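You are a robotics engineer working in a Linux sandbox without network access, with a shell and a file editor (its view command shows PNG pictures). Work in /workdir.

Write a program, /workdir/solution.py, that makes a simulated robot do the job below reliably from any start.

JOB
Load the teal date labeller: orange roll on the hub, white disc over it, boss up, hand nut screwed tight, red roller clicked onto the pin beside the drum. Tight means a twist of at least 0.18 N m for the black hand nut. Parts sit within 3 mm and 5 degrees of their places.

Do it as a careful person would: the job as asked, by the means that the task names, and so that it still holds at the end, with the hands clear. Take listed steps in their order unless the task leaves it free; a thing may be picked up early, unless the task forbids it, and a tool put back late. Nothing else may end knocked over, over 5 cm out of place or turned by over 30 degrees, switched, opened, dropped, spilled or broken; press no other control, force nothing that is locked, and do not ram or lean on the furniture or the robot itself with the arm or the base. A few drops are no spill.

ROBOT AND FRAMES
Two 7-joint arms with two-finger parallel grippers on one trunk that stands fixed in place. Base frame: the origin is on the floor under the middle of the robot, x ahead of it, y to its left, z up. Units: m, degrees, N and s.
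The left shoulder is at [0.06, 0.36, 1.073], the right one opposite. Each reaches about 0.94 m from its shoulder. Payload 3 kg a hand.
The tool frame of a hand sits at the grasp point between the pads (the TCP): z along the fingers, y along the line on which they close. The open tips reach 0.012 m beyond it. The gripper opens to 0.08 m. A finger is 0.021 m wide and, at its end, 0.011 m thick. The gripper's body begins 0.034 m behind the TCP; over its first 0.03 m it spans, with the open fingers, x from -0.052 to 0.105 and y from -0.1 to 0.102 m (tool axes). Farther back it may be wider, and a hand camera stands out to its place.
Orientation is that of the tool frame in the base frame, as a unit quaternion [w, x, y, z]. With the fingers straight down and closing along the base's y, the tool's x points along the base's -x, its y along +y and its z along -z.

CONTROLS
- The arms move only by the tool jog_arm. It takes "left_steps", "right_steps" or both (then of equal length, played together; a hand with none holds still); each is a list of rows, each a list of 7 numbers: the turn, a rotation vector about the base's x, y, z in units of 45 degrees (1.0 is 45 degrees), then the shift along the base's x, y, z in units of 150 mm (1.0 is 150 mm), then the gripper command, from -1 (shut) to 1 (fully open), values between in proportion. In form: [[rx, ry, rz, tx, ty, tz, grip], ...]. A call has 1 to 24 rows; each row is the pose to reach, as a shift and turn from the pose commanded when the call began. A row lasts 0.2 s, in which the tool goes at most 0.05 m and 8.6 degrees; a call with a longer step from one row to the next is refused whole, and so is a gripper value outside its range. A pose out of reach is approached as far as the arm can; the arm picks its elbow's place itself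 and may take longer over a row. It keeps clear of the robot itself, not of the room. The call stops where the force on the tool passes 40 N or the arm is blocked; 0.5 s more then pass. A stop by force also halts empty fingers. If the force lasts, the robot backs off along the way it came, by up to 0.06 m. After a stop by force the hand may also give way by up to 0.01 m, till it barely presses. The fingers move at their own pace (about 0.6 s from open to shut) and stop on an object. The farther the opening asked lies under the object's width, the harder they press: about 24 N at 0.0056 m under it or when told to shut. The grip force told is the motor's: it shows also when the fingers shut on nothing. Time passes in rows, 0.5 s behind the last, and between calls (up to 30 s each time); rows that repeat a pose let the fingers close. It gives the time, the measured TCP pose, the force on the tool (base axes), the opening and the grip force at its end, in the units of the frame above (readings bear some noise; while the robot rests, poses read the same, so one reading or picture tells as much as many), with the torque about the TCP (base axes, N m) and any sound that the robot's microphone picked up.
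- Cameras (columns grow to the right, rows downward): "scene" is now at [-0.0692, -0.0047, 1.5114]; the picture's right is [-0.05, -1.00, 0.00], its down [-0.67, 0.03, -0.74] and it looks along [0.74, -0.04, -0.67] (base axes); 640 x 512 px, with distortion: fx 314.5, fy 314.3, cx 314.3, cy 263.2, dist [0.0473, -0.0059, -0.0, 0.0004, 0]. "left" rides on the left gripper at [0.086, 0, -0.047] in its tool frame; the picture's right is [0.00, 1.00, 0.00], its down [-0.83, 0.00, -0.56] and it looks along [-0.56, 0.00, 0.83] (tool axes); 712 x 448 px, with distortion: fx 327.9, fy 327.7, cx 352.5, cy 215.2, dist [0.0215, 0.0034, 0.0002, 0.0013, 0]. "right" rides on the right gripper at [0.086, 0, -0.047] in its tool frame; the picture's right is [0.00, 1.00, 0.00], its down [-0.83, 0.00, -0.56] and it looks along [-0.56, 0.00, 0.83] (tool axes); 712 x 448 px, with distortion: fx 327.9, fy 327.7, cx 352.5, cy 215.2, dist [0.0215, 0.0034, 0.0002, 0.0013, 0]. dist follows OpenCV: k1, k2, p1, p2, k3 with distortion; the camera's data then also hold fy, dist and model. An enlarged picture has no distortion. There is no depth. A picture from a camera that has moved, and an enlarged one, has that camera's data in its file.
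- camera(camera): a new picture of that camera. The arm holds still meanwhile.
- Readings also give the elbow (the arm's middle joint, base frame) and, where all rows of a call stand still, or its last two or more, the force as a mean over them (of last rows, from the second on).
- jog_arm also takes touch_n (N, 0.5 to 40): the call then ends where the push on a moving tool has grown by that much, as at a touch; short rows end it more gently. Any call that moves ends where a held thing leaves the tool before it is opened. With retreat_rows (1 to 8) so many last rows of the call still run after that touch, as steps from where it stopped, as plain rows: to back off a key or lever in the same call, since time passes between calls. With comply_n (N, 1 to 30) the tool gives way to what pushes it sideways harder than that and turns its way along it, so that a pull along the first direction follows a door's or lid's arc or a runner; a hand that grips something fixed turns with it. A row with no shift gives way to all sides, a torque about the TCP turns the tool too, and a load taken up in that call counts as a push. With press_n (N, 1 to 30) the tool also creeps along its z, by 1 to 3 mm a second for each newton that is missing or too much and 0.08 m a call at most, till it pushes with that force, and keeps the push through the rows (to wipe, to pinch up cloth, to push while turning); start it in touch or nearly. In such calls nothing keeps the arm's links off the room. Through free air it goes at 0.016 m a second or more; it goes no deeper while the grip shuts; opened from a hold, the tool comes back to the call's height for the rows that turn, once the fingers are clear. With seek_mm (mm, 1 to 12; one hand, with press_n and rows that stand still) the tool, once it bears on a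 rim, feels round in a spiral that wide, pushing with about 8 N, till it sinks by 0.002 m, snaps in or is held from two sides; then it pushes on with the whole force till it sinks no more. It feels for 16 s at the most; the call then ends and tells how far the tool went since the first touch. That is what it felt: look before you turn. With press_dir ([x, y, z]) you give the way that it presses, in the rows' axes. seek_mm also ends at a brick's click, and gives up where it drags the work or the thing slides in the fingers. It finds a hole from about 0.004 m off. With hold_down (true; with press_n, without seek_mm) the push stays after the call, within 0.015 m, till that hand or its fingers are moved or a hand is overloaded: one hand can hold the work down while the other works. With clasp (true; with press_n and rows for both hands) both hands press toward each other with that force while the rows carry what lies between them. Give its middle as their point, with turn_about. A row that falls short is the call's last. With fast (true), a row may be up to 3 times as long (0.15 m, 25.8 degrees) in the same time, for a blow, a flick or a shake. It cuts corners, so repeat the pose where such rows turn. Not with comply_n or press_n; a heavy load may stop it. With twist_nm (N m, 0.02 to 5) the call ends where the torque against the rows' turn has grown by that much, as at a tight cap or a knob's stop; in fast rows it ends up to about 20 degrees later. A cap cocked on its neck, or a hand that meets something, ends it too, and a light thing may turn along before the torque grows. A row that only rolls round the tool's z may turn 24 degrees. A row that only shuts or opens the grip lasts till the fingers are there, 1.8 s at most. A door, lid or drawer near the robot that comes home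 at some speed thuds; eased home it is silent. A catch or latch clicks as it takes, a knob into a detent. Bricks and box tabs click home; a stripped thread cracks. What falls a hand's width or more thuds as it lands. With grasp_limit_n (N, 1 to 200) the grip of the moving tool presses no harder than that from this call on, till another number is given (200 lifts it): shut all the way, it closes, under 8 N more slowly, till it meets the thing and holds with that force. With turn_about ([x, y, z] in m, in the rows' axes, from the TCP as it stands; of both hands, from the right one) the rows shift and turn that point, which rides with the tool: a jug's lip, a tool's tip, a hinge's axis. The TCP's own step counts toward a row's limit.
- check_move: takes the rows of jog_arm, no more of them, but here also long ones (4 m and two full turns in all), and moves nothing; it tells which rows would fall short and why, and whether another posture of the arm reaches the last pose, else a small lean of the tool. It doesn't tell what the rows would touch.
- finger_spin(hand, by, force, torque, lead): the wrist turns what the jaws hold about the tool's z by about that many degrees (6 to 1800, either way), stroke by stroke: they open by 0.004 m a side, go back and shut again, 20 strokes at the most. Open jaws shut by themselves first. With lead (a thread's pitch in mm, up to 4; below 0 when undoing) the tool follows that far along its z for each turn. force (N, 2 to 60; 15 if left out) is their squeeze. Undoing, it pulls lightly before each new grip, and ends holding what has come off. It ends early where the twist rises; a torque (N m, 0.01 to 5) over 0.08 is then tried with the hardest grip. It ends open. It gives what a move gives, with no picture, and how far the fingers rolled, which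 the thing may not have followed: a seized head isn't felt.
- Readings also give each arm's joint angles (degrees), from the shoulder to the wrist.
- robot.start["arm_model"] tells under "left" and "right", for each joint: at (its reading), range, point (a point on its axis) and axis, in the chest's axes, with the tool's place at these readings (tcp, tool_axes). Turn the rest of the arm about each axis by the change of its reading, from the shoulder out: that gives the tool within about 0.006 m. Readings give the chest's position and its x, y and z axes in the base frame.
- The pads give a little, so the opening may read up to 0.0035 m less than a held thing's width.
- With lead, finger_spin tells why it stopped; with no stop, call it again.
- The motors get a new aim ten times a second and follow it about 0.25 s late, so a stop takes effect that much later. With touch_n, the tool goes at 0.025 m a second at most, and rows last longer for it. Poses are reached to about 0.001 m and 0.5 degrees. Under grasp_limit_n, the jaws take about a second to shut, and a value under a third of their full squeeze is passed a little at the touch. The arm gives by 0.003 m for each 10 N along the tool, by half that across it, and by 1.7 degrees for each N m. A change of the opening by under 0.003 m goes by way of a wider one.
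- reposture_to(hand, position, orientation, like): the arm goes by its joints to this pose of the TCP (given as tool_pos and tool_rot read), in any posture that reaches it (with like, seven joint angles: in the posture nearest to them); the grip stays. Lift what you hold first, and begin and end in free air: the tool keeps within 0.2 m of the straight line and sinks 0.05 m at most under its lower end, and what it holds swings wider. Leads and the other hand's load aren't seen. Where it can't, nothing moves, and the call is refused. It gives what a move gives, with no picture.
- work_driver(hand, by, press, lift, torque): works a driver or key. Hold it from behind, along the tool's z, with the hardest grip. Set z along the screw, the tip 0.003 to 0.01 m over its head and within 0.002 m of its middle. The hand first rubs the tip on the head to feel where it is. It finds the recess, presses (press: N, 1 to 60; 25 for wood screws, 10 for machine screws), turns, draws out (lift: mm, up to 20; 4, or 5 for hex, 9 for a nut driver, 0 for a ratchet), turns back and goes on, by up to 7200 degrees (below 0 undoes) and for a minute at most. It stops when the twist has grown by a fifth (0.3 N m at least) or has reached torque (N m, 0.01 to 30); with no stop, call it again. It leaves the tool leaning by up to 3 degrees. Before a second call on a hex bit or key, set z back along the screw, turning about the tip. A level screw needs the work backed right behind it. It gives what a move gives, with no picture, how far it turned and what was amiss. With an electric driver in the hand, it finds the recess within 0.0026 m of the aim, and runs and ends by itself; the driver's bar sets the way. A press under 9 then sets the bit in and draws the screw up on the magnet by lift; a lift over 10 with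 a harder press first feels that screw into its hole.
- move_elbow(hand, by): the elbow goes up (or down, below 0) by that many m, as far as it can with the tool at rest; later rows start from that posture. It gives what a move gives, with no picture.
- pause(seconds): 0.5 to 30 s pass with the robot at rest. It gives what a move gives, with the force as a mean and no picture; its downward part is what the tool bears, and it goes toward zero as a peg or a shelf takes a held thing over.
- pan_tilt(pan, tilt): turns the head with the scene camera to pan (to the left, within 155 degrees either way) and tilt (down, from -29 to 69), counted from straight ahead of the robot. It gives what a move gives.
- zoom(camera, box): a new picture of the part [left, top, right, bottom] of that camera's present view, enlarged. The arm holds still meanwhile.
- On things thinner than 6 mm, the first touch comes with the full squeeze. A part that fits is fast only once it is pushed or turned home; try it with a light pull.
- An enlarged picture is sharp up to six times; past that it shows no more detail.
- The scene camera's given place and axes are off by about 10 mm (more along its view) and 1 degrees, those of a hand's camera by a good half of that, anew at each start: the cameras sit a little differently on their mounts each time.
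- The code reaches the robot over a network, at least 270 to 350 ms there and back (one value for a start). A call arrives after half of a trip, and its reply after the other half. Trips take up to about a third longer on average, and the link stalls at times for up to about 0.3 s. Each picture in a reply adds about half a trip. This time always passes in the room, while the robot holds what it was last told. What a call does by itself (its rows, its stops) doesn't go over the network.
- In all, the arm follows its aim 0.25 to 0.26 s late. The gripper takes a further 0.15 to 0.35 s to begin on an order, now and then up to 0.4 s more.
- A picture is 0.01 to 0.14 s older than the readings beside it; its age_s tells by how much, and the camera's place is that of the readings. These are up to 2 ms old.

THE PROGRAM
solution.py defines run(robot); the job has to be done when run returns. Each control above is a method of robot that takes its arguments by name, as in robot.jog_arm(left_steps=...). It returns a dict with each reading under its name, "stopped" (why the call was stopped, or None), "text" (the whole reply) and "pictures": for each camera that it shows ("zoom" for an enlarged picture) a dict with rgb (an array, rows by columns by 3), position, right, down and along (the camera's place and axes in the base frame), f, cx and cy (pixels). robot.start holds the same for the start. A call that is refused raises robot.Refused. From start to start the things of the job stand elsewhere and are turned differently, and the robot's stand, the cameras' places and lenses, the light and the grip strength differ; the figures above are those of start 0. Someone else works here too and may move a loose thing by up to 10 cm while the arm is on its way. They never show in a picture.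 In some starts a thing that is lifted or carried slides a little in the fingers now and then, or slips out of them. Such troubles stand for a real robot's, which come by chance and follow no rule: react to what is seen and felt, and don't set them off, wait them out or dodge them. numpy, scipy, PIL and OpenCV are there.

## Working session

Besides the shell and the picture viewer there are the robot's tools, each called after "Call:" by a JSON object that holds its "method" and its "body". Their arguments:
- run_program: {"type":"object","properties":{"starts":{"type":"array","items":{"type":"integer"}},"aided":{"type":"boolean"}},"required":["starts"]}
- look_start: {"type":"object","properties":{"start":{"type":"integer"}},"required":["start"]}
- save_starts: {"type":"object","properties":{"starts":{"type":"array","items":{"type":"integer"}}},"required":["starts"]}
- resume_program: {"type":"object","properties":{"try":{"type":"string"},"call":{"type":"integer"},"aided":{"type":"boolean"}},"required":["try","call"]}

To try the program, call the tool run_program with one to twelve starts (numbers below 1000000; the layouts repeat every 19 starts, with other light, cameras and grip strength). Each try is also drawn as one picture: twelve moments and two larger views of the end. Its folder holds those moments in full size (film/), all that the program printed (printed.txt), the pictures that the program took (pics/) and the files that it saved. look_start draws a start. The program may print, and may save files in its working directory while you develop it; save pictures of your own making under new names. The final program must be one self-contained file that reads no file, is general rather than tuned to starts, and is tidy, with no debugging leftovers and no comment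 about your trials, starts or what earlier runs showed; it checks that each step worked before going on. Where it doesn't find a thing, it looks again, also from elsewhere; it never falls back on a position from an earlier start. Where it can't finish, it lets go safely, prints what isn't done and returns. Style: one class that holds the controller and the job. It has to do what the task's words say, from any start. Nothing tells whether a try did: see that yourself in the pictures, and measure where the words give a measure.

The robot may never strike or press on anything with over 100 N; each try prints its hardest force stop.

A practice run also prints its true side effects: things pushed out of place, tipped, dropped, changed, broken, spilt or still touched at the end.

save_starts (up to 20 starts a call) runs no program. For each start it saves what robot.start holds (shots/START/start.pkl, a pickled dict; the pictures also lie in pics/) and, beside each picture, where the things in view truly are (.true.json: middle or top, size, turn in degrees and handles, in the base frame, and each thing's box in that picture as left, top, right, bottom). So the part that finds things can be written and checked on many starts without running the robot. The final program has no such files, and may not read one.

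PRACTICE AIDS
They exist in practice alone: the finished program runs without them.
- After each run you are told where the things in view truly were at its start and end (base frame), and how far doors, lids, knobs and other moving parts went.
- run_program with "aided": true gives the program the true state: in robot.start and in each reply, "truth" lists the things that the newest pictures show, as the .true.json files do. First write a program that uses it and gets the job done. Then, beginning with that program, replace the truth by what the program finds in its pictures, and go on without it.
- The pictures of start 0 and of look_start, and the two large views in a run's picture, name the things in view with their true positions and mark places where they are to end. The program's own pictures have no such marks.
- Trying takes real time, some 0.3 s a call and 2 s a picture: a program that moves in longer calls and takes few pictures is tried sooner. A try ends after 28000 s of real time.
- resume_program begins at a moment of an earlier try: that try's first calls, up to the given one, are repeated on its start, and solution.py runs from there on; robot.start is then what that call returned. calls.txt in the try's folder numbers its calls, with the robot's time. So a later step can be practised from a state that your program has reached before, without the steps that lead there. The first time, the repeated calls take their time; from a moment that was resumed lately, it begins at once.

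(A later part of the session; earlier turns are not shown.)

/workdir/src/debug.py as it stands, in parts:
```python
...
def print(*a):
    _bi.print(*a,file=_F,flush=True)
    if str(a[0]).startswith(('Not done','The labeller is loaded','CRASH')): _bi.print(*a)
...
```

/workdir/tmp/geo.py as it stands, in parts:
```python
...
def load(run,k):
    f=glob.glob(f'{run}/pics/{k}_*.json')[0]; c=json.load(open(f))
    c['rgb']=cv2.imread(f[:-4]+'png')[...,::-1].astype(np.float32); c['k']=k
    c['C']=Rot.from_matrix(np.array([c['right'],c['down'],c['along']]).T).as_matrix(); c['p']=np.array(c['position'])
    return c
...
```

View /workdir/tmp/m.png

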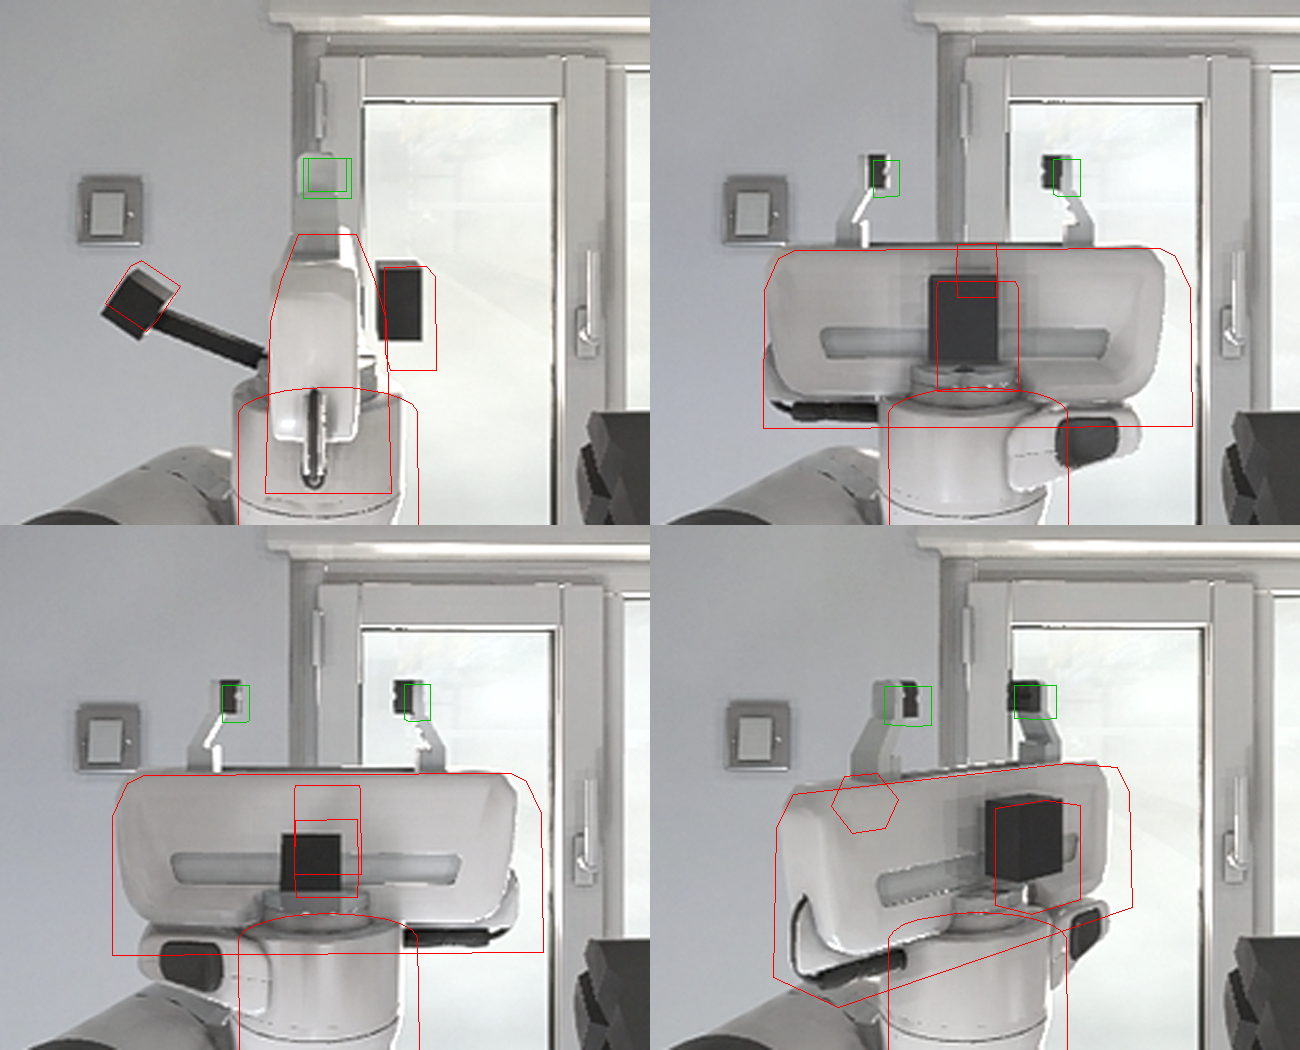

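```bash
cd /workdir && ls shots | tr '\n' ' '; ls shots/0 shots/0/pics; python3 - <<'E'
import json,glob,pickle
f=glob.glob('shots/10/pics/*scene*.true.json')[0]
for t in json.load(open(f)) if isinstance(json.load(open(f)),list) else json.load(open(f))['things']: print(t)
s=pickle.load(open('shots/0/start.pkl','rb'))
for h in ('left','right'):
    print([ (j['at'],j['range']) for j in s['arm_model'][h]['joints']] if 'joints' in s['arm_model'][h] else s['arm_model'][h])
E
grep -v '^   c' runs/017_start6/debug.txt | grep -e find -e Trying -e "fit labeller" -e 'crate' | cut -c1-200 | head -24
```

```text
0 1 10 11 12 13 14 15 16 17 18 2 3 4 5 6 7 8 9 shots/0:
pics
start.pkl

shots/0/pics:
000_left.json
000_left.png
000_left.true.json
000_right.json
000_right.png
000_right.true.json
000_scene.json
000_scene.png
000_scene.true.json
{'name': 'date labeller', 'centre': [0.551, -0.069, 0.887], 'size': [0.19, 0.11, 0.074], 'yaw': -87.0, 'tilt': 0, 'foot_top_z': [0.85, 0.924], 'box': [305, 251, 358, 277]}
{'name': 'orange label roll', 'centre': [0.528, 0.103, 0.861], 'size': [0.056, 0.056, 0.022], 'yaw': -37.0, 'tilt': 0, 'foot_top_z': [0.85, 0.872], 'box': [276, 262, 292, 277]}
{'name': 'white guide disc', 'centre': [0.672, -0.036, 0.858], 'size': [0.062, 0.062, 0.016], 'yaw': 80.0, 'tilt': 0, 'foot_top_z': [0.85, 0.866], 'box': [313, 240, 328, 251]}
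{'name': 'black hand nut', 'centre': [0.445, -0.057, 0.858], 'size': [0.032, 0.032, 0.017], 'yaw': 146.0, 'tilt': 0, 'foot_top_z': [0.85, 0.867], 'box': [324, 282, 333, 292]}
{'name': 'red ink roller', 'centre': [0.638, -0.257, 0.87], 'size': [0.019, 0.019, 0.04], 'yaw': 176.0, 'tilt': 0, 'foot_top_z': [0.85, 0.89], 'box': [373, 243, 379, 252]}
{'name': 'bench scale tare button', 'centre': [0.689, 0.225, 0.869], 'handles': [[0.689, 0.225, 0.871]], 'moves': 'slides', 'axis': [0.0, 0.0, -1.0], 'now': -0.0, 'shut_open': [0.0, 0.002]}
{'name': 'goods-in card', 'centre': [0.755, 0.095, 0.85], 'size': [0.1, 0.14, 0.001], 'yaw': -87.0, 'tilt': 0, 'foot_top_z': [0.85, 0.851], 'box': [278, 223, 302, 244]}
{'name': 'scale power switch', 'centre': [0.689, 0.338, 0.872], 'handles': [[0.698, 0.338, 0.877]], 'moves': 'turns', 'axis': [0.0, 1.0, 0.0], 'pivot': [0.689, 0.338, 0.869], 'now': -9.0, 'shut_open': [-9.0, 9.0], 'box': [226, 236, 232, 242]}
{'name': 'bench scale', 'centre': [0.775, 0.28, 0.859], 'size': [0.17, 0.22, 0.018], 'yaw': -90.0, 'tilt': 0, 'foot_top_z': [0.85, 0.868], 'box': [222, 213, 270, 245]}
{'at': [10.13, -17.64, 9.29, 121.87, 2.9, 75.57, 18.27], 'range': [[-164.0, 164.0], [-99.0, 99.0], [-164.0, 164.0], [6.0, 174.0], [-164.0, 164.0], [-33.0, 179.0], [-209.0, 119.0]], 'point': [[0.06, 0.36, 0.0], [0.06, 0.36, 0.0], [-0.0343, 0.3768, 0.3011], [0.0398, 0.3501, 0.3258], [0.4111, 0.2231, 0.3099], [0.4111, 0.2231, 0.3099], [0.4947, 0.1955, 0.2029]], 'axis': [[0.0, 0.0, -1.0], [0.1759, 0.9844, 0.0], [0.2983, -0.0533, -0.953], [0.325, 0.9444, 0.0489], [-0.9196, 0.3036, 0.2493], [0.3135, 0.9496, 0.0], [0.0001, 0.0, 1.0]], 'slides': [False, False, False, False, False, False, False], 'tcp': [0.4946, 0.1955, 0.1029], 'tool_axes': [[-1.0, -0.0001, 0.0001], [-0.0001, 1.0, 0.0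], [-0.0001, 0.0, -1.0]]}
{'at': [5.62, -8.35, 3.45, 118.29, 0.53, 70.03, 8.85], 'range': [[-164.0, 164.0], [-99.0, 99.0], [-164.0, 164.0], [6.0, 174.0], [-164.0, 164.0], [-33.0, 179.0], [-209.0, 119.0]], 'point': [[0.06, -0.36, 0.0], [0.06, -0.36, 0.0], [0.0144, -0.3645, 0.3127], [0.095, -0.3516, 0.3246], [0.4793, -0.291, 0.2711], [0.4793, -0.291, 0.2711], [0.5663, -0.2774, 0.1641]], 'axis': [[0.0, 0.0, 1.0], [-0.0978, 0.9952, 0.0], [-0.1444, -0.0142, 0.9894], [-0.157, 0.9876, -0.0087], [0.9287, 0.1446, -0.3414], [-0.1538, 0.9881, 0.0], [0.0001, 0.0, -1.0]], 'slides': [False, False, False, False, False, False, False], 'tcp': [0.5663, -0.2774, 0.0641], 'tool_axes': [[-1.0, 0.0, -0.0001], [0.0, 1.0, 0.0], [0.0001, 0.0, -1.0]]}
  LOOK 0 c3 scene find_from_head
  fit labeller [calibrate] [643.8 -68.3 850.3] yaw 86.0 slant 0.0 share 0.91 moved [-0.2  0.8  0.3] truth [0.644, -0.068, 0.887] yaw 86.0 tilt 0 [0.85, 0.924]
  fit crate walls [map_crate] [1022.5 -140.2  850.3] yaw -179.6 slant 0.0 share 0.58 moved [4.1 6.7 0. ] 
  fit crate walls [map_crate] [ 973.1 -186.6  850.3] yaw -89.6 slant 0.0 share 0.44 moved [-45.3 -39.7   0. ] 
  fit labeller [calibrate] [643.8 -68.2 850.3] yaw 86.0 slant 0.0 share 0.91 moved [-0.2  0.8  0. ] truth [0.676, 0.027, 0.887] yaw 87.0 tilt 0 [0.85, 0.924]
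  fit labeller [calibrate] [676.2  25.5 850.3] yaw 86.6 slant 0.0 share 0.91 moved [ 4.7 -1.1  0. ] truth [0.676, 0.027, 0.887] yaw 87.0 tilt 0 [0.85, 0.924]
  fit labeller [follow_labeller] [676.4  25.4 850.3] yaw 86.6 slant 0.0 share 0.94 moved [ 0.2 -0.1  0. ] truth [0.676, 0.027, 0.887] yaw 87.0 tilt 0 [0.85, 0.924]
  find roll [568.  117.9 850.2] yaw -0.0 slant 0.0 truth [0.568, 0.119, 0.861] yaw 34.0 tilt 0 [0.85, 0.872]
  find disc [763.6 -35.  850.2] yaw -0.0 slant 0.0 truth [0.764, -0.033, 0.858] yaw 71.0 tilt 0 [0.85, 0.866]
  find nut [547.6 -71.9 850.2] yaw 34.8 slant 0.0 truth [0.548, -0.071, 0.858] yaw 170.0 tilt 0 [0.85, 0.867]
  find roller [ 776.7 -110.9  850.3] yaw -0.0 slant 0.0 truth [0.776, -0.109, 0.87] yaw -10.0 tilt 0 [0.85, 0.89]
  fit labeller [follow_labeller] [676.   25.5 850.3] yaw 86.6 slant 0.0 share 0.81 moved [-0.4  0.1  0. ] truth [0.676, 0.027, 0.887] yaw 87.0 tilt 0 [0.85, 0.924]
  fit labeller [follow_labeller] [675.8  25.7 850.3] yaw 86.6 slant 0.0 share 0.77 moved [-0.2  0.2  0. ] truth [0.676, 0.027, 0.887] yaw 87.0 tilt 0 [0.85, 0.924]
  fit labeller [follow_labeller] [676.   25.7 850.3] yaw 86.6 slant 0.0 share 0.83 moved [ 0.2 -0.1  0. ] truth [0.676, 0.027, 0.887] yaw 87.0 tilt 0 [0.85, 0.924]
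  fit labeller [follow_labeller] [675.9  25.4 850.3] yaw 86.6 slant 0.0 share 0.84 moved [-0.1 -0.3  0. ] truth [0.676, 0.027, 0.887] yaw 87.0 tilt 0 [0.85, 0.924]
  fit labeller [follow_labeller] [675.9  25.4 850.3] yaw 86.6 slant 0.0 share 0.72 moved [-0.  0.  0.] truth [0.676, 0.027, 0.887] yaw 87.0 tilt 0 [0.85, 0.924]
  fit labeller [follow_labeller] [676.3  27.  850.3] yaw 86.8 slant 0.0 share 0.78 moved [0.4 1.7 0. ] truth [0.676, 0.027, 0.887] yaw 87.0 tilt 0 [0.85, 0.924]
  find disc [764.4 -33.5 850.3] yaw -0.0 slant 0.0 truth [0.764, -0.033, 0.858] yaw 71.0 tilt 0 [0.85, 0.866]
  find nut [547.3 -71.3 850.3] yaw 35.3 slant 0.0 truth [0.548, -0.071, 0.858] yaw 170.0 tilt 0 [0.85, 0.867]
  find roller [ 777.1 -109.2  850.3] yaw -0.0 slant 0.0 truth [0.776, -0.109, 0.87] yaw -10.0 tilt 0 [0.85, 0.89]
Trying to put the disc over the roll: no hand can get at the disc.
  fit labeller [follow_labeller] [675.8  26.5 850.3] yaw 86.8 slant 0.0 share 0.78 moved [-0.5 -0.6  0. ] truth [0.676, 0.027, 0.887] yaw 87.0 tilt 0 [0.85, 0.924]
  find disc [763.7 -33.8 850.3] yaw -0.0 slant 0.0 truth [0.764, -0.033, 0.858] yaw 71.0 tilt 0 [0.85, 0.866]
  find nut [547.2 -71.6 850.3] yaw 35.5 slant 0.0 truth [0.548, -0.071, 0.858] yaw 170.0 tilt 0 [0.85, 0.867]
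```

```bash
cd /workdir && for f in $(grep -l "slipped" runs/*/debug.txt runs/*/printed.txt 2>/dev/null); do echo "=== $f"; grep -n -B6 -A2 "slipped" $f | cut -c1-230 | head -14; done; python3 - <<'E'
import json,glob
for i in range(19):
    ts={}
    for f in glob.glob(f'shots/{i}/pics/*.true.json'):
        d=json.load(open(f)); d=d if isinstance(d,list) else d['things']
        for t in d: ts[t['name']]=t
    print(i,[n for n in ts if n not in ('date labeller','orange label roll','white guide disc','black hand nut','red ink roller','bench scale tare button','scale power switch')])
E
```

```text
=== runs/018_start13/debug.txt
159-  LOOK 29 c108 right pick
160-  fit nut [place_part] [ 671.  -209.4  849.3] yaw 29.8 slant 0.0 share 0.96 moved [0.1 0.  0. ] truth [0.672, -0.209, 0.858] yaw 75.0 tilt 0 [0.85, 0.867]
161-   c109 t187.4 r n2  at [ 670.9 -209.7  863.9] yaw 24 err [-0.1  0.3  0. ] 0.4 F[0.8, 0.4, 0.2] T[0.01, 0.05, 0.01] gap 0.0307 38.2  
162-   c110 t189.3 r n5  at [ 672.2 -209.4  914.5] yaw 24 err [ 1.2 -0.   0.2] 0.4 F[0.4, -0.9, 0.2] T[0.03, 0.02, -0.01] gap 0.0307 37.7  
163-   c111 t190.7 r n2  at [ 670.9 -209.3  953.4] yaw 24 err [-1.3  0.1  1.1] 0.3 F[0.3, -0.5, -0.4] T[-0.02, 0.0, -0.05] gap 0.0307 37.8  
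164-   c112 t192.9 r n12  at [696.8 -94.6 951.9] yaw 27 err [ -25.8 -118.7   -0.4] 3.4 F[0.2, 1.9, -1.0] T[-0.08, 0.0, 0.01] gap 0.0 29.5 stopped in row 8 (right hand): the held thing left the tool; the comma 
165:Trying to put the nut on the stud: the nut slipped out of the fingers.
166-   c113 t194.8 r n2  at [696.8 -95.9 952.2] yaw 27 err [ 0.  -1.3  0.3] 0.1 F[0.7, -1.2, 0.0] T[0.03, -0.03, 0.01] gap 0.0801 0.0  
167-   c114 t196.3 r n3  at [ 697.2  -96.  1072. ] yaw 27 err [ 0.4 -0.1  2.3] 0.3 F[0.5, 0.4, -0.4] T[-0.01, -0.01, 0.03] gap 0.0801 0.2  
=== runs/018_start15/debug.txt
70-  fit roll [place_part] [526.4  71.  850.2] yaw -0.0 slant 0.0 share 0.70 moved [ 0.5 -0.1 -0.2] truth [0.526, 0.072, 0.861] yaw 53.0 tilt 0 [0.85, 0.872]
71-   c53 t95.7 l n1  at [525.9  70.5 869. ] yaw -31 err [-0.5 -0.5 -1.2] 0.7 F[-0.7, 0.0, -0.5] T[-0.01, 0.01, 0.02] gap 0.0798 0.1  
72-   c54 t96.8 l n1  at [525.9  70.2 870.3] yaw -31 err [-0.5 -0.8  0.1] 0.1 F[0.6, 0.4, 0.2] T[0.02, 0.01, 0.04] gap 0.0798 0.0  
73-   c55 t98.9 l n2  at [525.9  70.3 870.1] yaw -31 err [ 0.   0.1 -0.2] 0.0 F[-0.1, 1.2, 0.2] T[0.03, 0.01, 0.01] gap 0.055 23.1  
74-   c56 t100.7 l n5  at [527.6  71.3 920.4] yaw -31 err [1.2 0.3 0.2] 0.1 F[0.3, 0.0, -0.3] T[-0.03, 0.03, 0.0] gap 0.055 22.8  
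75-   c57 t102.4 l n3  at [527.1  69.9 977.2] yaw -31 err [-0.5 -1.4  1.7] 0.0 F[0.1, -0.3, 0.6] T[-0.02, -0.05, 0.04] gap 0.045 0.1  {'heard': 'thud'}
76:Trying to put the roll on the hub: the roll slipped out of the fingers.
77-   c58 t103.5 l n3  at [528.1  70.4 977.5] yaw -31 err [  1.    0.5 -93. ] 0.0 F[-0.4, 0.0, 0.9] T[-0.03, -0.01, 0.01] gap 0.0 17.7 stopped in row 1 (left hand): the held thing left the tool; the comman 
78-Trying to put the roll on the hub: the hand was stopped on its way.
=== runs/018_start23/debug.txt
181-   c111 t203.2 r n1 {'touch_n': 4} at [ 566.5 -168.3  865.4] yaw 11 err [-0.5  0.7  0.3] 0.2 F[-0.1, 0.5, -0.4] T[-0.01, -0.02, 0.02] gap 0.0516 0.0  
182-  LOOK 32 c112 right pick
183-  fit nut [place_part] [ 567.2 -169.1  850.5] yaw 32.6 slant 0.0 share 0.95 moved [ 0.2 -0.1  0.4] truth [0.567, -0.168, 0.858] yaw 167.0 tilt 0 [0.85, 0.867]
184-   c113 t206.0 r n2  at [ 566.5 -168.4  865.2] yaw 11 err [-0.5 -0.   0.1] 0.1 F[0.2, 0.5, 0.1] T[0.02, 0.01, -0.02] gap 0.0307 33.4  
185-   c114 t207.9 r n5  at [ 568.6 -169.6  914.4] yaw 11 err [ 1.4 -0.5 -1.1] 0.2 F[-0.4, 0.0, -0.8] T[0.01, 0.02, 0.0] gap 0.0307 32.6  
186-   c115 t209.3 r n2  at [ 568.5 -168.7  954.5] yaw 11 err [-0.1  0.9  1.3] 0.0 F[-0.1, -0.3, -0.2] T[0.0, -0.05, 0.02] gap 0.0206 0.1  
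187:Trying to put the nut on the stud: the nut slipped out of the fingers.
188-   c116 t211.4 r n2  at [ 568.5 -168.6  954.6] yaw 11 err [0.  0.1 0.1] 0.0 F[-0.2, 0.3, 0.2] T[-0.02, 0.0, 0.01] gap 0.08 0.1  
189-   c117 t213.0 r n3  at [ 570.1 -171.3 1071.9] yaw 11 err [ 1.6 -2.7  1.4] 0.0 F[-0.3, 0.4, -0.1] T[0.0, 0.01, 0.01] gap 0.08 0.1  
=== runs/014_start5/printed.txt
175-  fit roll [measure_load] [ 823.7 -151.   937.9] yaw 5.1 slant 1.3 share 0.19 moved [-1.1 -0.3 -1. ] truth [0.825, -0.15, 0.941] yaw 4.0 tilt 1 [0.93, 0.953]
176-  fit roll [measure_load] [ 824.3 -150.8  932.4] yaw 5.1 slant 1.0 share 0.86 moved [-1.2 -0.3  0.4] truth [0.825, -0.15, 0.941] yaw 4.0 tilt 1 [0.93, 0.953]
177-  LOAD roll change [1.2 0.  6.5] [0.2 0.6 0. ] now [ 4.2  0.  27.2]
178-  fit labeller [follow_labeller] [ 790.9 -120.5  850.5] yaw 138.3 slant 0.0 share 0.53 moved [ 0.3 -0.1  0. ] truth [0.791, -0.121, 0.887] yaw 139.0 tilt 0 [0.85, 0.924]
179-   c113 t206.6 r n6  at [ 823.1 -150.3 1070.4] yaw 16 err [-2.2  0.1 -0.1] 0.1 F[-1.1, -0.1, 0.5] T[0.0, 0.02, 0.0] gap 0.0539 33.7  
180-   c114 t209.5 r n8  at [ 676.8 -156.9 1071. ] yaw 18 err [0.3 1.  0.5] 0.2 F[0.4, -0.6, 1.3] T[0.02, -0.01, -0.01] gap 0.0002 27.0 stopped in row 8 (right hand): the held thing left the tool; the comma {'heard': 'thud'}
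181:Trying to put the roll on the hub: the roll slipped out of the fingers.
182-   c115 t211.5 r n2  at [ 676.9 -157.  1070.5] yaw 18 err [ 0.1 -0.1 -0.5] 0.2 F[-0.5, 0.5, 0.4] T[0.02, 0.01, 0.04] gap 0.0799 0.0  
183-  LOOK 28 c116 right look_from_above
--
196-   c122 t222.6 r n1 {'touch_n': 4} at [ 652.5 -167.1  871.7] yaw 28 err [ 0.2 -1.4 -0.4] 0.2 F[-0.2, -0.1, 0.1] T[0.0, 0.0, -0.02] gap 0.0799 0.0  
197-  LOOK 30 c123 right pick
198-  fit roll [place_part] [ 651.5 -165.9  850.8] yaw -0.0 slant 0.0 share 0.82 moved [ 0.2 -0.2 -0.1] truth [0.651, -0.166, 0.861] yaw 5.0 tilt 0 [0.85, 0.872]
199-   c124 t224.1 r n1  at [ 651.6 -165.5  872.2] yaw 28 err [0.1 0.4 0.2] 0.3 F[-0.6, 0.2, 0.4] T[-0.03, -0.01, 0.0] gap 0.0799 0.1  
=== runs/014_start6/printed.txt
61-  LOOK 13 c44 right pick
62-  fit roll [place_part] [567.3 118.  849.8] yaw -0.0 slant 0.0 share 0.88 moved [-0.4  0.2  0. ] truth [0.568, 0.119, 0.861] yaw 34.0 tilt 0 [0.85, 0.872]
63-   c45 t83.5 r n1  at [566.8 116.8 870. ] yaw 43 err [-0.5 -1.2  0.2] 0.4 F[0.6, 0.1, 1.1] T[0.02, 0.0, -0.01] gap 0.0793 0.0  
64-   c46 t84.5 r n1  at [567.4 118.2 869.3] yaw 44 err [ 0.1  0.2 -0.5] 0.3 F[1.1, -0.5, -0.7] T[-0.01, 0.02, 0.01] gap 0.0793 0.1  
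65-   c47 t86.8 r n2  at [567.2 118.3 868.9] yaw 44 err [-0.2  0.1 -0.4] 0.0 F[0.5, 0.2, -0.1] T[-0.02, 0.03, 0.03] gap 0.0545 22.9  
66-   c48 t89.6 r n5  at [567.1 118.2 921.3] yaw 43 err [-0.2  0.2  1.5] 0.3 F[0.9, 0.3, -1.1] T[-0.02, -0.02, -0.01] gap 0.0003 16.3 stopped in row 5 (right hand): the held thing left the tool; the comma 
67:Trying to put the roll on the hub: the roll slipped out of the fingers.
68-   c49 t91.6 r n2  at [567.1 118.2 921.3] yaw 43 err [0. 0. 0.] 0.0 F[-0.2, 0.0, -0.5] T[0.02, -0.01, -0.01] gap 0.08 0.0  
69-   c50 t93.3 r n4  at [ 567.2  116.9 1070.4] yaw 43 err [ 0.1 -1.3  0.6] 0.0 F[0.3, 0.2, -1.3] T[-0.02, 0.03, 0.02] gap 0.08 0.0  
--
150-  fit roll [measure_load] [ 662.1 -204.1  910.9] yaw -29.0 slant 0.3 share 0.87 moved [-0.3 -0.1  0.2] truth [0.664, -0.203, 0.922] yaw 3.0 tilt 0 [0.911, 0.933]
151-  LOAD roll change [ 0.3  0.  -0.2] [-0.   0.1  0. ] now [ 0.2 -0.5 30.9]
152-The roll has not gone home; lifting it again.
153-   c98 t156.3 r n1 {'touch_n': 8} at [ 661.9 -204.7  968. ] yaw 14 err [-0.4 -1.1  1.3] 0.1 F[0.5, -0.6, -0.4] T[-0.04, 0.01, -0.02] gap 0.0541 22.3  
0 []
1 ['goods-in card', 'bench scale']
2 []
3 ['goods-in card']
4 ['bench scale']
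5 []
6 ['bench scale', 'goods-in card']
7 ['goods-in card', 'bench scale']
8 []
9 []
10 ['goods-in card', 'bench scale']
11 []
12 ['goods-in card', 'bench scale']
13 ['goods-in card', 'bench scale', 'ink pad lid']
14 []
15 ['goods-in card', 'bench scale']
16 ['goods-in card', 'bench scale']
17 []
18 []
```

```bash
cd /workdir && python3 - <<'E'
import json,glob
for i in range(19):
    ts={}
    for f in glob.glob(f'shots/{i}/pics/*.true.json'):
        d=json.load(open(f)); d=d if isinstance(d,list) else d['things']
        for t in d: ts[t['name']]=t
    print(i,{n[:12]:(t['centre'][:2],t.get('yaw')) for n,t in ts.items() if n not in ('bench scale tare button','scale power switch','goods-in card')})
    if i==13: print(ts['ink pad lid'])
E
for d in runs/017_* runs/018_*; do echo $d $(grep 'crate walls' $d/debug.txt | head -2 | cut -c30-110); done; cat runs/018_start13/printed.txt | head -30; ls runs/018_start13
```

```text
0 {'date labelle': ([0.634, -0.038], 14.0), 'orange label': ([0.583, 0.153], 45.0), 'white guide ': ([0.704, 0.151], -52.0), 'black hand n': ([0.658, -0.21], 68.0), 'red ink roll': ([0.721, -0.152], -10.0)}
1 {'date labelle': ([0.605, -0.1], -93.0), 'orange label': ([0.532, 0.089], 68.0), 'white guide ': ([0.662, 0.08], -30.0), 'black hand n': ([0.543, -0.262], -119.0), 'red ink roll': ([0.74, -0.176], -135.0), 'bench scale': ([0.825, 0.23], -90.0)}
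2 {'date labelle': ([0.623, 0.033], -101.0), 'orange label': ([0.583, 0.244], -98.0), 'white guide ': ([0.712, 0.24], 68.0), 'black hand n': ([0.606, -0.128], 84.0), 'red ink roll': ([0.717, -0.117], 125.0)}
3 {'date labelle': ([0.693, -0.006], -87.0), 'orange label': ([0.703, 0.231], -132.0), 'white guide ': ([0.802, 0.165], 104.0), 'black hand n': ([0.591, -0.04], 154.0), 'red ink roll': ([0.827, 0.047], -63.0)}
4 {'date labelle': ([0.635, -0.027], -89.0), 'orange label': ([0.547, 0.123], 72.0), 'white guide ': ([0.649, 0.178], -104.0), 'black hand n': ([0.54, -0.078], 167.0), 'red ink roll': ([0.615, -0.166], -17.0), 'bench scale': ([0.875, 0.33], -90.0)}
5 {'date labelle': ([0.791, -0.121], 139.0), 'orange label': ([0.677, 0.087], 53.0), 'white guide ': ([0.803, 0.121], -170.0), 'black hand n': ([0.632, -0.233], 59.0), 'red ink roll': ([0.749, -0.261], 41.0)}
6 {'date labelle': ([0.644, -0.068], 86.0), 'orange label': ([0.568, 0.119], 34.0), 'white guide ': ([0.764, -0.033], 71.0), 'black hand n': ([0.548, -0.071], 170.0), 'red ink roll': ([0.776, -0.109], -10.0), 'bench scale': ([0.875, 0.28], -90.0)}
7 {'date labelle': ([0.641, 0.039], 103.0), 'orange label': ([0.611, 0.33], 52.0), 'white guide ': ([0.744, 0.229], -142.0), 'black hand n': ([0.582, -0.111], -107.0), 'red ink roll': ([0.508, -0.01], 147.0), 'bench scale': ([0.825, 0.43], -90.0)}
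8 {'date labelle': ([0.669, -0.025], -96.0), 'orange label': ([0.686, 0.144], -50.0), 'white guide ': ([0.788, 0.051], -85.0), 'black hand n': ([0.645, -0.169], 6.0), 'red ink roll': ([0.779, -0.047], -13.0)}
9 {'date labelle': ([0.66, 0.038], -165.0), 'orange label': ([0.637, 0.2], -48.0), 'white guide ': ([0.739, 0.233], -142.0), 'black hand n': ([0.571, -0.113], 84.0), 'red ink roll': ([0.797, -0.033], 33.0)}
10 {'date labelle': ([0.551, -0.069], -87.0), 'orange label': ([0.528, 0.103], -37.0), 'white guide ': ([0.672, -0.036], 80.0), 'black hand n': ([0.445, -0.057], 146.0), 'red ink roll': ([0.638, -0.257], 176.0), 'bench scale': ([0.775, 0.28], -90.0)}
11 {'date labelle': ([0.731, 0.002], -147.0), 'orange label': ([0.659, 0.188], 155.0), 'white guide ': ([0.77, 0.218], -100.0), 'black hand n': ([0.658, -0.134], -67.0), 'red ink roll': ([0.81, -0.129], -148.0)}
12 {'date labelle': ([0.716, 0.036], -108.0), 'orange label': ([0.635, 0.344], 152.0), 'white guide ': ([0.724, 0.224], -70.0), 'black hand n': ([0.662, -0.113], 58.0), 'red ink roll': ([0.719, -0.101], -116.0), 'bench scale': ([0.925, 0.43], -90.0)}
13 {'date labelle': ([0.637, -0.047], -85.0), 'orange label': ([0.609, 0.122], 124.0), 'white guide ': ([0.701, 0.179], 165.0), 'black hand n': ([0.672, -0.209], 75.0), 'red ink roll': ([0.786, -0.202], 148.0), 'bench scale': ([0.875, 0.33], -90.0), 'ink pad lid': ([1.013, 0.145], None)}
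{'name': 'ink pad lid', 'centre': [1.013, 0.145, 0.866], 'handles': [[0.974, 0.145, 0.864]], 'moves': 'turns', 'axis': [0.0, 1.0, 0.0], 'pivot': [1.052, 0.145, 0.86], 'now': -0.0, 'shut_open': [0.0, 175.0], 'box': [278, 331, 351, 364]}
14 {'date labelle': ([0.618, -0.031], 114.0), 'orange label': ([0.609, 0.153], 51.0), 'white guide ': ([0.705, 0.159], -106.0), 'black hand n': ([0.582, -0.199], -89.0), 'red ink roll': ([0.758, -0.12], -38.0)}
15 {'date labelle': ([0.606, -0.152], -100.0), 'orange label': ([0.526, 0.072], 53.0), 'white guide ': ([0.619, 0.062], 99.0), 'black hand n': ([0.471, -0.146], 124.0), 'red ink roll': ([0.72, -0.25], 73.0), 'bench scale': ([0.825, 0.23], -90.0)}
16 {'date labelle': ([0.68, 0.016], -92.0), 'orange label': ([0.658, 0.271], 70.0), 'white guide ': ([0.717, 0.172], 144.0), 'black hand n': ([0.576, -0.032], 173.0), 'red ink roll': ([0.78, -0.04], 55.0), 'bench scale': ([0.925, 0.38], -90.0)}
17 {'date labelle': ([0.672, 0.041], 92.0), 'orange label': ([0.671, 0.261], -149.0), 'white guide ': ([0.811, 0.043], 121.0), 'black hand n': ([0.635, -0.13], -58.0), 'red ink roll': ([0.71, -0.144], -135.0)}
18 {'date labelle': ([0.739, -0.025], 28.0), 'orange label': ([0.666, 0.205], 53.0), 'white guide ': ([0.834, 0.175], -177.0), 'black hand n': ([0.791, -0.186], 161.0), 'red ink roll': ([0.856, -0.185], 128.0)}
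runs/017_start0 [1022.5 -90.3 849.4] yaw -179.6 slant 0.0 share 0.61 moved [-20.3 10.2 0. ] [1033.6 -97.4 849.4] yaw -93.9 slant 0.0 share 0.08 moved [-9.2 3.1 0. ]
runs/017_start3 [1074.6 -41.4 849.4] yaw 0.7 slant 0.0 share 0.42 moved [-0.8 1.4 0. ] [1026.8 -83.9 849.4] yaw 90.9 slant 0.0 share 0.26 moved [-48.6 -41. 0. ]
runs/017_start5 [1121.3 -146. 850.9] yaw -179.9 slant 0.0 share 0.62 moved [-24.2 9.1 0. ] [1132.9 -149. 850.9] yaw -93.5 slant 0.0 share 0.08 moved [-12.6 6.1 0. ]
runs/017_start6 [1022.5 -140.2 850.3] yaw -179.6 slant 0.0 share 0.58 moved [4.1 6.7 0. ] [ 973.1 -186.6 850.3] yaw -89.6 slant 0.0 share 0.44 moved [-45.3 -39.7 0. ]
runs/017_start7 [971.4 8.2 851.1] yaw 179.7 slant 0.0 share 0.73 moved [22.3 7.1 0. ] truth [921.5 -39. 851.1] yaw -90.1 slant 0.0 share 0.73 moved [-27.7 -40.1 0. ] tru
runs/017_start9 [1071. 0.9 851.4] yaw -0.3 slant 0.0 share 0.70 moved [36.9 -7.4 0. ] [1021.3 44.4 851.4] yaw 89.8 slant 0.0 share 0.52 moved [-12.8 36.1 0. ]
runs/018_start12 [1073.1 7.6 850.2] yaw 0.1 slant 0.0 share 0.68 moved [-0.6 0.7 0. ] truth [1023. 50.5 850.2] yaw 90.1 slant 0.0 share 0.50 moved [-50.6 43.6 0. ] t
runs/018_start13 [1020.9 -97.6 849.7] yaw -179.6 slant 0.0 share 0.58 moved [-40. 6.7 0. ] [1039. -97. 849.7] yaw -91.4 slant 0.0 share 0.08 moved [-21.9 7.3 0. ]
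runs/018_start15 [ 972.8 -195.1 851.3] yaw -179.9 slant 0.0 share 0.49 moved [-11.6 7.2 0. ] [ 974. -202. 851.3] yaw -83.1 slant 0.0 share 0.06 moved [-10.4 0.2 0. ]
runs/018_start16 [1072.5 -43.1 851.8] yaw 179.7 slant 0.0 share 0.70 moved [7.8 5.8 0. ] truth [1022.7 -2.6 851.8] yaw -90.2 slant 0.0 share 0.53 moved [-42. 46.2 0. ]
runs/018_start17 [1073. -56.6 852.8] yaw 177.6 slant 0.0 share 0.33 moved [12.1 -7.5 0. ] [1025.1 -11.5 852.8] yaw -92.3 slant 0.0 share 0.27 moved [-35.8 37.5 0. ]
runs/018_start18 [1120.9 -91.7 851.1] yaw -0.1 slant 0.0 share 0.55 moved [2.3 0.3 0. ] [1071.3 -137.7 851.1] yaw 90.1 slant 0.0 share 0.43 moved [-47.4 -45.6 0. ]
runs/018_start20 [ 972.9 -190.5 850.1] yaw -179.6 slant 0.0 share 0.54 moved [3.6 5.1 0. ] [ 923.5 -235.4 850.1] yaw -89.6 slant 0.0 share 0.41 moved [-45.8 -39.8 0. ]
runs/018_start21 [1020.4 -47.9 850.9] yaw -180.0 slant 0.0 share 0.76 moved [-13.3 -2.8 0. ] [970.4 -2.2 850.9] yaw -90.0 slant 0.0 share 0.54 moved [-63.3 42.9 0. ]
runs/018_start23 [1023.7 -87.6 850.4] yaw 0.3 slant 0.0 share 0.52 moved [7.9 5. 0. ] [ 974.4 -135.6 850.4] yaw 90.6 slant 0.0 share 0.40 moved [-41.4 -43. 0. ]
runs/018_start27 [1071.5 -44.5 850.3] yaw 0.2 slant 0.0 share 0.62 moved [ 0.9 -9.3 0. ] [1038.6 -19.1 850.3] yaw 83.3 slant 0.0 share 0.13 moved [-32. 16. 0.]
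runs/018_start29 [ 920.8 -142.7 850.3] yaw 0.3 slant 0.0 share 0.61 moved [14.8 0.4 0. ] [ 871.2 -185.7 850.3] yaw 90.3 slant 0.0 share 0.50 moved [-34.8 -42.6 0. ]
runs/018_start30 [1122.5 -52.6 851.7] yaw -179.9 slant 0.0 share 0.57 moved [7. 1.2 0. ] [1072.7 -87.6 851.7] yaw -89.8 slant 0.0 share 0.44 moved [-42.8 -33.8 0. ]
Not done: put the nut on the stud; screw the nut tight; click the roller onto its pin
calls.txt
debug.txt
film
film.png
log.pkl
pics
printed.txt
solution.py
```

Call:
{"method": "look_start", "body": {"start": 13}}

```text
time: 0.0
left_tool_pos: [0.6407, 0.1937, 1.1131]
left_tool_rot: [0.0, 0.0, 1.0, 0.0]
left_force: [-1.1, 0.6, -0.9]
left_wrist_torque: [-0.03, 0.01, 0.02]
left_finger_gap: 0.0801
left_grip_force: 0.0
left_joint angles: [10.9, 8.3, 5.4, 101.8, -0.8, 70.0, 16.5]
left_elbow: [0.1821, 0.3302, 1.3731]
right_tool_pos: [0.4953, -0.2615, 1.1899]
right_tool_rot: [0.0, 0.0, 1.0, 0.0]
right_force: [-0.3, 0.1, 0.2]
right_wrist_torque: [0.0, 0.02, 0.02]
right_finger_gap: 0.0796
right_grip_force: 0.1
right_joint angles: [6.6, -20.8, 5.2, 122.9, 1.9, 77.8, 11.1]
right_elbow: [0.0254, -0.3562, 1.4]
chest position: [0.0001, -0.0001, 1.0731]
chest axes: [[1.0, -0.0002, 0.0], [0.0002, 1.0, 0.0], [0.0, 0.0, 1.0]]
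head pan, tilt: [1.8, 41.6]
pictures: runs/020_start13/pics/000_scene.png, runs/020_start13/pics/000_right.png, runs/020_start13/pics/000_left.png
```

View /workdir/runs/020_start13/pics/000_scene.png

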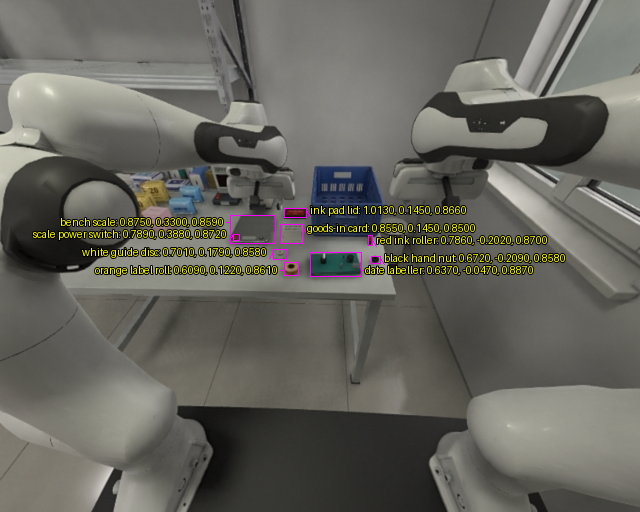

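```bash
cd /workdir && grep -h "picking crate\|truth" runs/017_start7/debug.txt | grep crate | head -3 | cut -c1-260; python3 - <<'E'
import pickle,glob
for r in sorted(glob.glob('runs/017_*/log.pkl')+glob.glob('runs/018_*/log.pkl')):
    L=pickle.load(open(r,'rb')); t=L[-1]['truth']
    print(r[5:16], {k:(v['centre'],v.get('size')) for k,v in t.items() if k not in ('date labeller','orange label roll','white guide disc','black hand nut','red ink roller','bench scale tare button','scale power switch','goods-in card','bench scale')})
E
```

```text
  fit crate walls [map_crate] [971.4   8.2 851.1] yaw 179.7 slant 0.0 share 0.73 moved [22.3  7.1  0. ] truth [0.975, 0.005, 0.935] yaw 0.0 tilt 0 [0.85, 1.02]
  fit crate walls [map_crate] [921.5 -39.  851.1] yaw -90.1 slant 0.0 share 0.73 moved [-27.7 -40.1   0. ] truth [0.975, 0.005, 0.935] yaw 0.0 tilt 0 [0.85, 1.02]
017_start0/ {'picking crate': ([1.025, -0.095, 0.935], [0.4, 0.3, 0.17]), 'ink pad lid': ([1.013, 0.145, 0.866], None), 'red ink pad': ([1.016, 0.145, 0.857], [0.11, 0.076, 0.014]), 'print key': ([1.088, 0.304, 0.928], None), 'printer lid latch': ([1.11, 0.34, 0.937], None), 'printer power switch': ([1.09, 0.38, 0.929], None)}
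017_start3/ {'picking crate': ([1.075, -0.045, 0.935], [0.4, 0.3, 0.17]), 'ink pad lid': ([1.063, 0.195, 0.866], None), 'red ink pad': ([1.066, 0.195, 0.857], [0.11, 0.076, 0.014]), 'print key': ([1.138, 0.354, 0.928], None), 'printer lid latch': ([1.16, 0.39, 0.937], None), 'ticket printer': ([1.175, 0.39, 0.895], [0.124, 0.234, 0.089]), 'rubber stamp': ([1.24, 0.25, 0.889], [0.062, 0.032, 0.078])}
017_start5/ {'picking crate': ([1.125, -0.145, 0.935], [0.4, 0.3, 0.17]), 'ink pad lid': ([1.113, 0.095, 0.866], None), 'red ink pad': ([1.116, 0.095, 0.857], [0.11, 0.076, 0.014]), 'printer power switch': ([1.19, 0.33, 0.929], None), 'print key': ([1.188, 0.254, 0.928], None), 'printer lid latch': ([1.21, 0.29, 0.937], None)}
017_start6/ {'picking crate': ([1.025, -0.145, 0.935], [0.4, 0.3, 0.17]), 'ink pad lid': ([1.013, 0.095, 0.866], None), 'red ink pad': ([1.016, 0.095, 0.857], [0.11, 0.076, 0.014])}
017_start7/ {'picking crate': ([0.975, 0.005, 0.935], [0.4, 0.3, 0.17]), 'ink pad lid': ([0.963, 0.245, 0.866], None), 'red ink pad': ([0.966, 0.245, 0.857], [0.11, 0.076, 0.014]), 'print key': ([1.038, 0.404, 0.928], None), 'printer lid latch': ([1.06, 0.44, 0.937], None), 'printer power switch': ([1.04, 0.48, 0.929], None), 'ticket printer': ([1.075, 0.44, 0.895], [0.124, 0.234, 0.089]), 'rubber stamp': ([1.14, 0.3, 0.889], [0.062, 0.032, 0.078])}
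017_start9/ {'picking crate': ([1.075, 0.005, 0.935], [0.4, 0.3, 0.17]), 'ink pad lid': ([1.063, 0.245, 0.866], None), 'red ink pad': ([1.066, 0.245, 0.857], [0.11, 0.076, 0.014]), 'print key': ([1.138, 0.404, 0.928], None)}
018_start12 {'picking crate': ([1.075, 0.005, 0.935], [0.4, 0.3, 0.17]), 'ink pad lid': ([1.063, 0.245, 0.866], None), 'red ink pad': ([1.066, 0.245, 0.857], [0.11, 0.076, 0.014])}
018_start13 {'picking crate': ([1.025, -0.095, 0.935], [0.4, 0.3, 0.17]), 'ink pad lid': ([1.013, 0.145, 0.866], None), 'red ink pad': ([1.016, 0.145, 0.857], [0.11, 0.076, 0.014]), 'print key': ([1.088, 0.304, 0.928], None), 'printer power switch': ([1.09, 0.38, 0.929], None), 'printer lid latch': ([1.11, 0.34, 0.937], None)}
018_start15 {'picking crate': ([0.975, -0.195, 0.935], [0.4, 0.3, 0.17]), 'ink pad lid': ([0.963, 0.045, 0.866], None), 'red ink pad': ([0.966, 0.045, 0.857], [0.11, 0.076, 0.014]), 'print key': ([1.038, 0.204, 0.928], None)}
018_start16 {'picking crate': ([1.075, -0.045, 0.935], [0.4, 0.3, 0.17]), 'ink pad lid': ([1.063, 0.195, 0.866], None), 'red ink pad': ([1.066, 0.195, 0.857], [0.11, 0.076, 0.014])}
018_start17 {'picking crate': ([1.076, -0.045, 0.935], [0.4, 0.3, 0.17]), 'ink pad lid': ([1.063, 0.195, 0.866], None), 'red ink pad': ([1.066, 0.195, 0.857], [0.11, 0.076, 0.014]), 'print key': ([1.138, 0.354, 0.928], None)}
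018_start18 {'picking crate': ([1.125, -0.095, 0.935], [0.4, 0.3, 0.17]), 'ink pad lid': ([1.113, 0.145, 0.866], None), 'red ink pad': ([1.116, 0.145, 0.857], [0.11, 0.076, 0.014]), 'print key': ([1.188, 0.304, 0.928], None), 'printer lid latch': ([1.21, 0.34, 0.937], None), 'printer power switch': ([1.19, 0.38, 0.929], None), 'ticket printer': ([1.225, 0.34, 0.895], [0.124, 0.234, 0.089])}
018_start20 {'ink pad lid': ([0.963, 0.045, 0.866], None), 'picking crate': ([0.975, -0.195, 0.935], [0.4, 0.3, 0.17]), 'red ink pad': ([0.966, 0.045, 0.857], [0.11, 0.076, 0.014]), 'print key': ([1.038, 0.204, 0.928], None), 'printer lid latch': ([1.06, 0.24, 0.937], None), 'printer power switch': ([1.04, 0.28, 0.929], None), 'ticket printer': ([1.075, 0.24, 0.895], [0.124, 0.234, 0.089])}
018_start21 {'ink pad lid': ([1.013, 0.195, 0.866], None), 'picking crate': ([1.025, -0.045, 0.935], [0.4, 0.3, 0.17]), 'red ink pad': ([1.016, 0.195, 0.857], [0.11, 0.076, 0.014]), 'print key': ([1.088, 0.354, 0.928], None), 'printer lid latch': ([1.11, 0.39, 0.937], None), 'printer power switch': ([1.09, 0.43, 0.929], None), 'ticket printer': ([1.125, 0.39, 0.895], [0.124, 0.234, 0.089])}
018_start23 {'picking crate': ([1.025, -0.095, 0.935], [0.4, 0.3, 0.17]), 'ink pad lid': ([1.013, 0.145, 0.866], None), 'red ink pad': ([1.016, 0.145, 0.857], [0.11, 0.076, 0.014])}
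018_start27 {'picking crate': ([1.075, -0.045, 0.935], [0.4, 0.3, 0.17]), 'ink pad lid': ([1.063, 0.195, 0.866], None), 'red ink pad': ([1.066, 0.195, 0.857], [0.11, 0.076, 0.014])}
018_start29 {'picking crate': ([0.925, -0.145, 0.935], [0.4, 0.3, 0.17]), 'ink pad lid': ([0.913, 0.095, 0.866], None), 'red ink pad': ([0.916, 0.095, 0.857], [0.11, 0.076, 0.014])}
018_start30 {'picking crate': ([1.125, -0.045, 0.935], [0.4, 0.3, 0.17]), 'ink pad lid': ([1.113, 0.195, 0.866], None), 'red ink pad': ([1.116, 0.195, 0.857], [0.11, 0.076, 0.014])}
```

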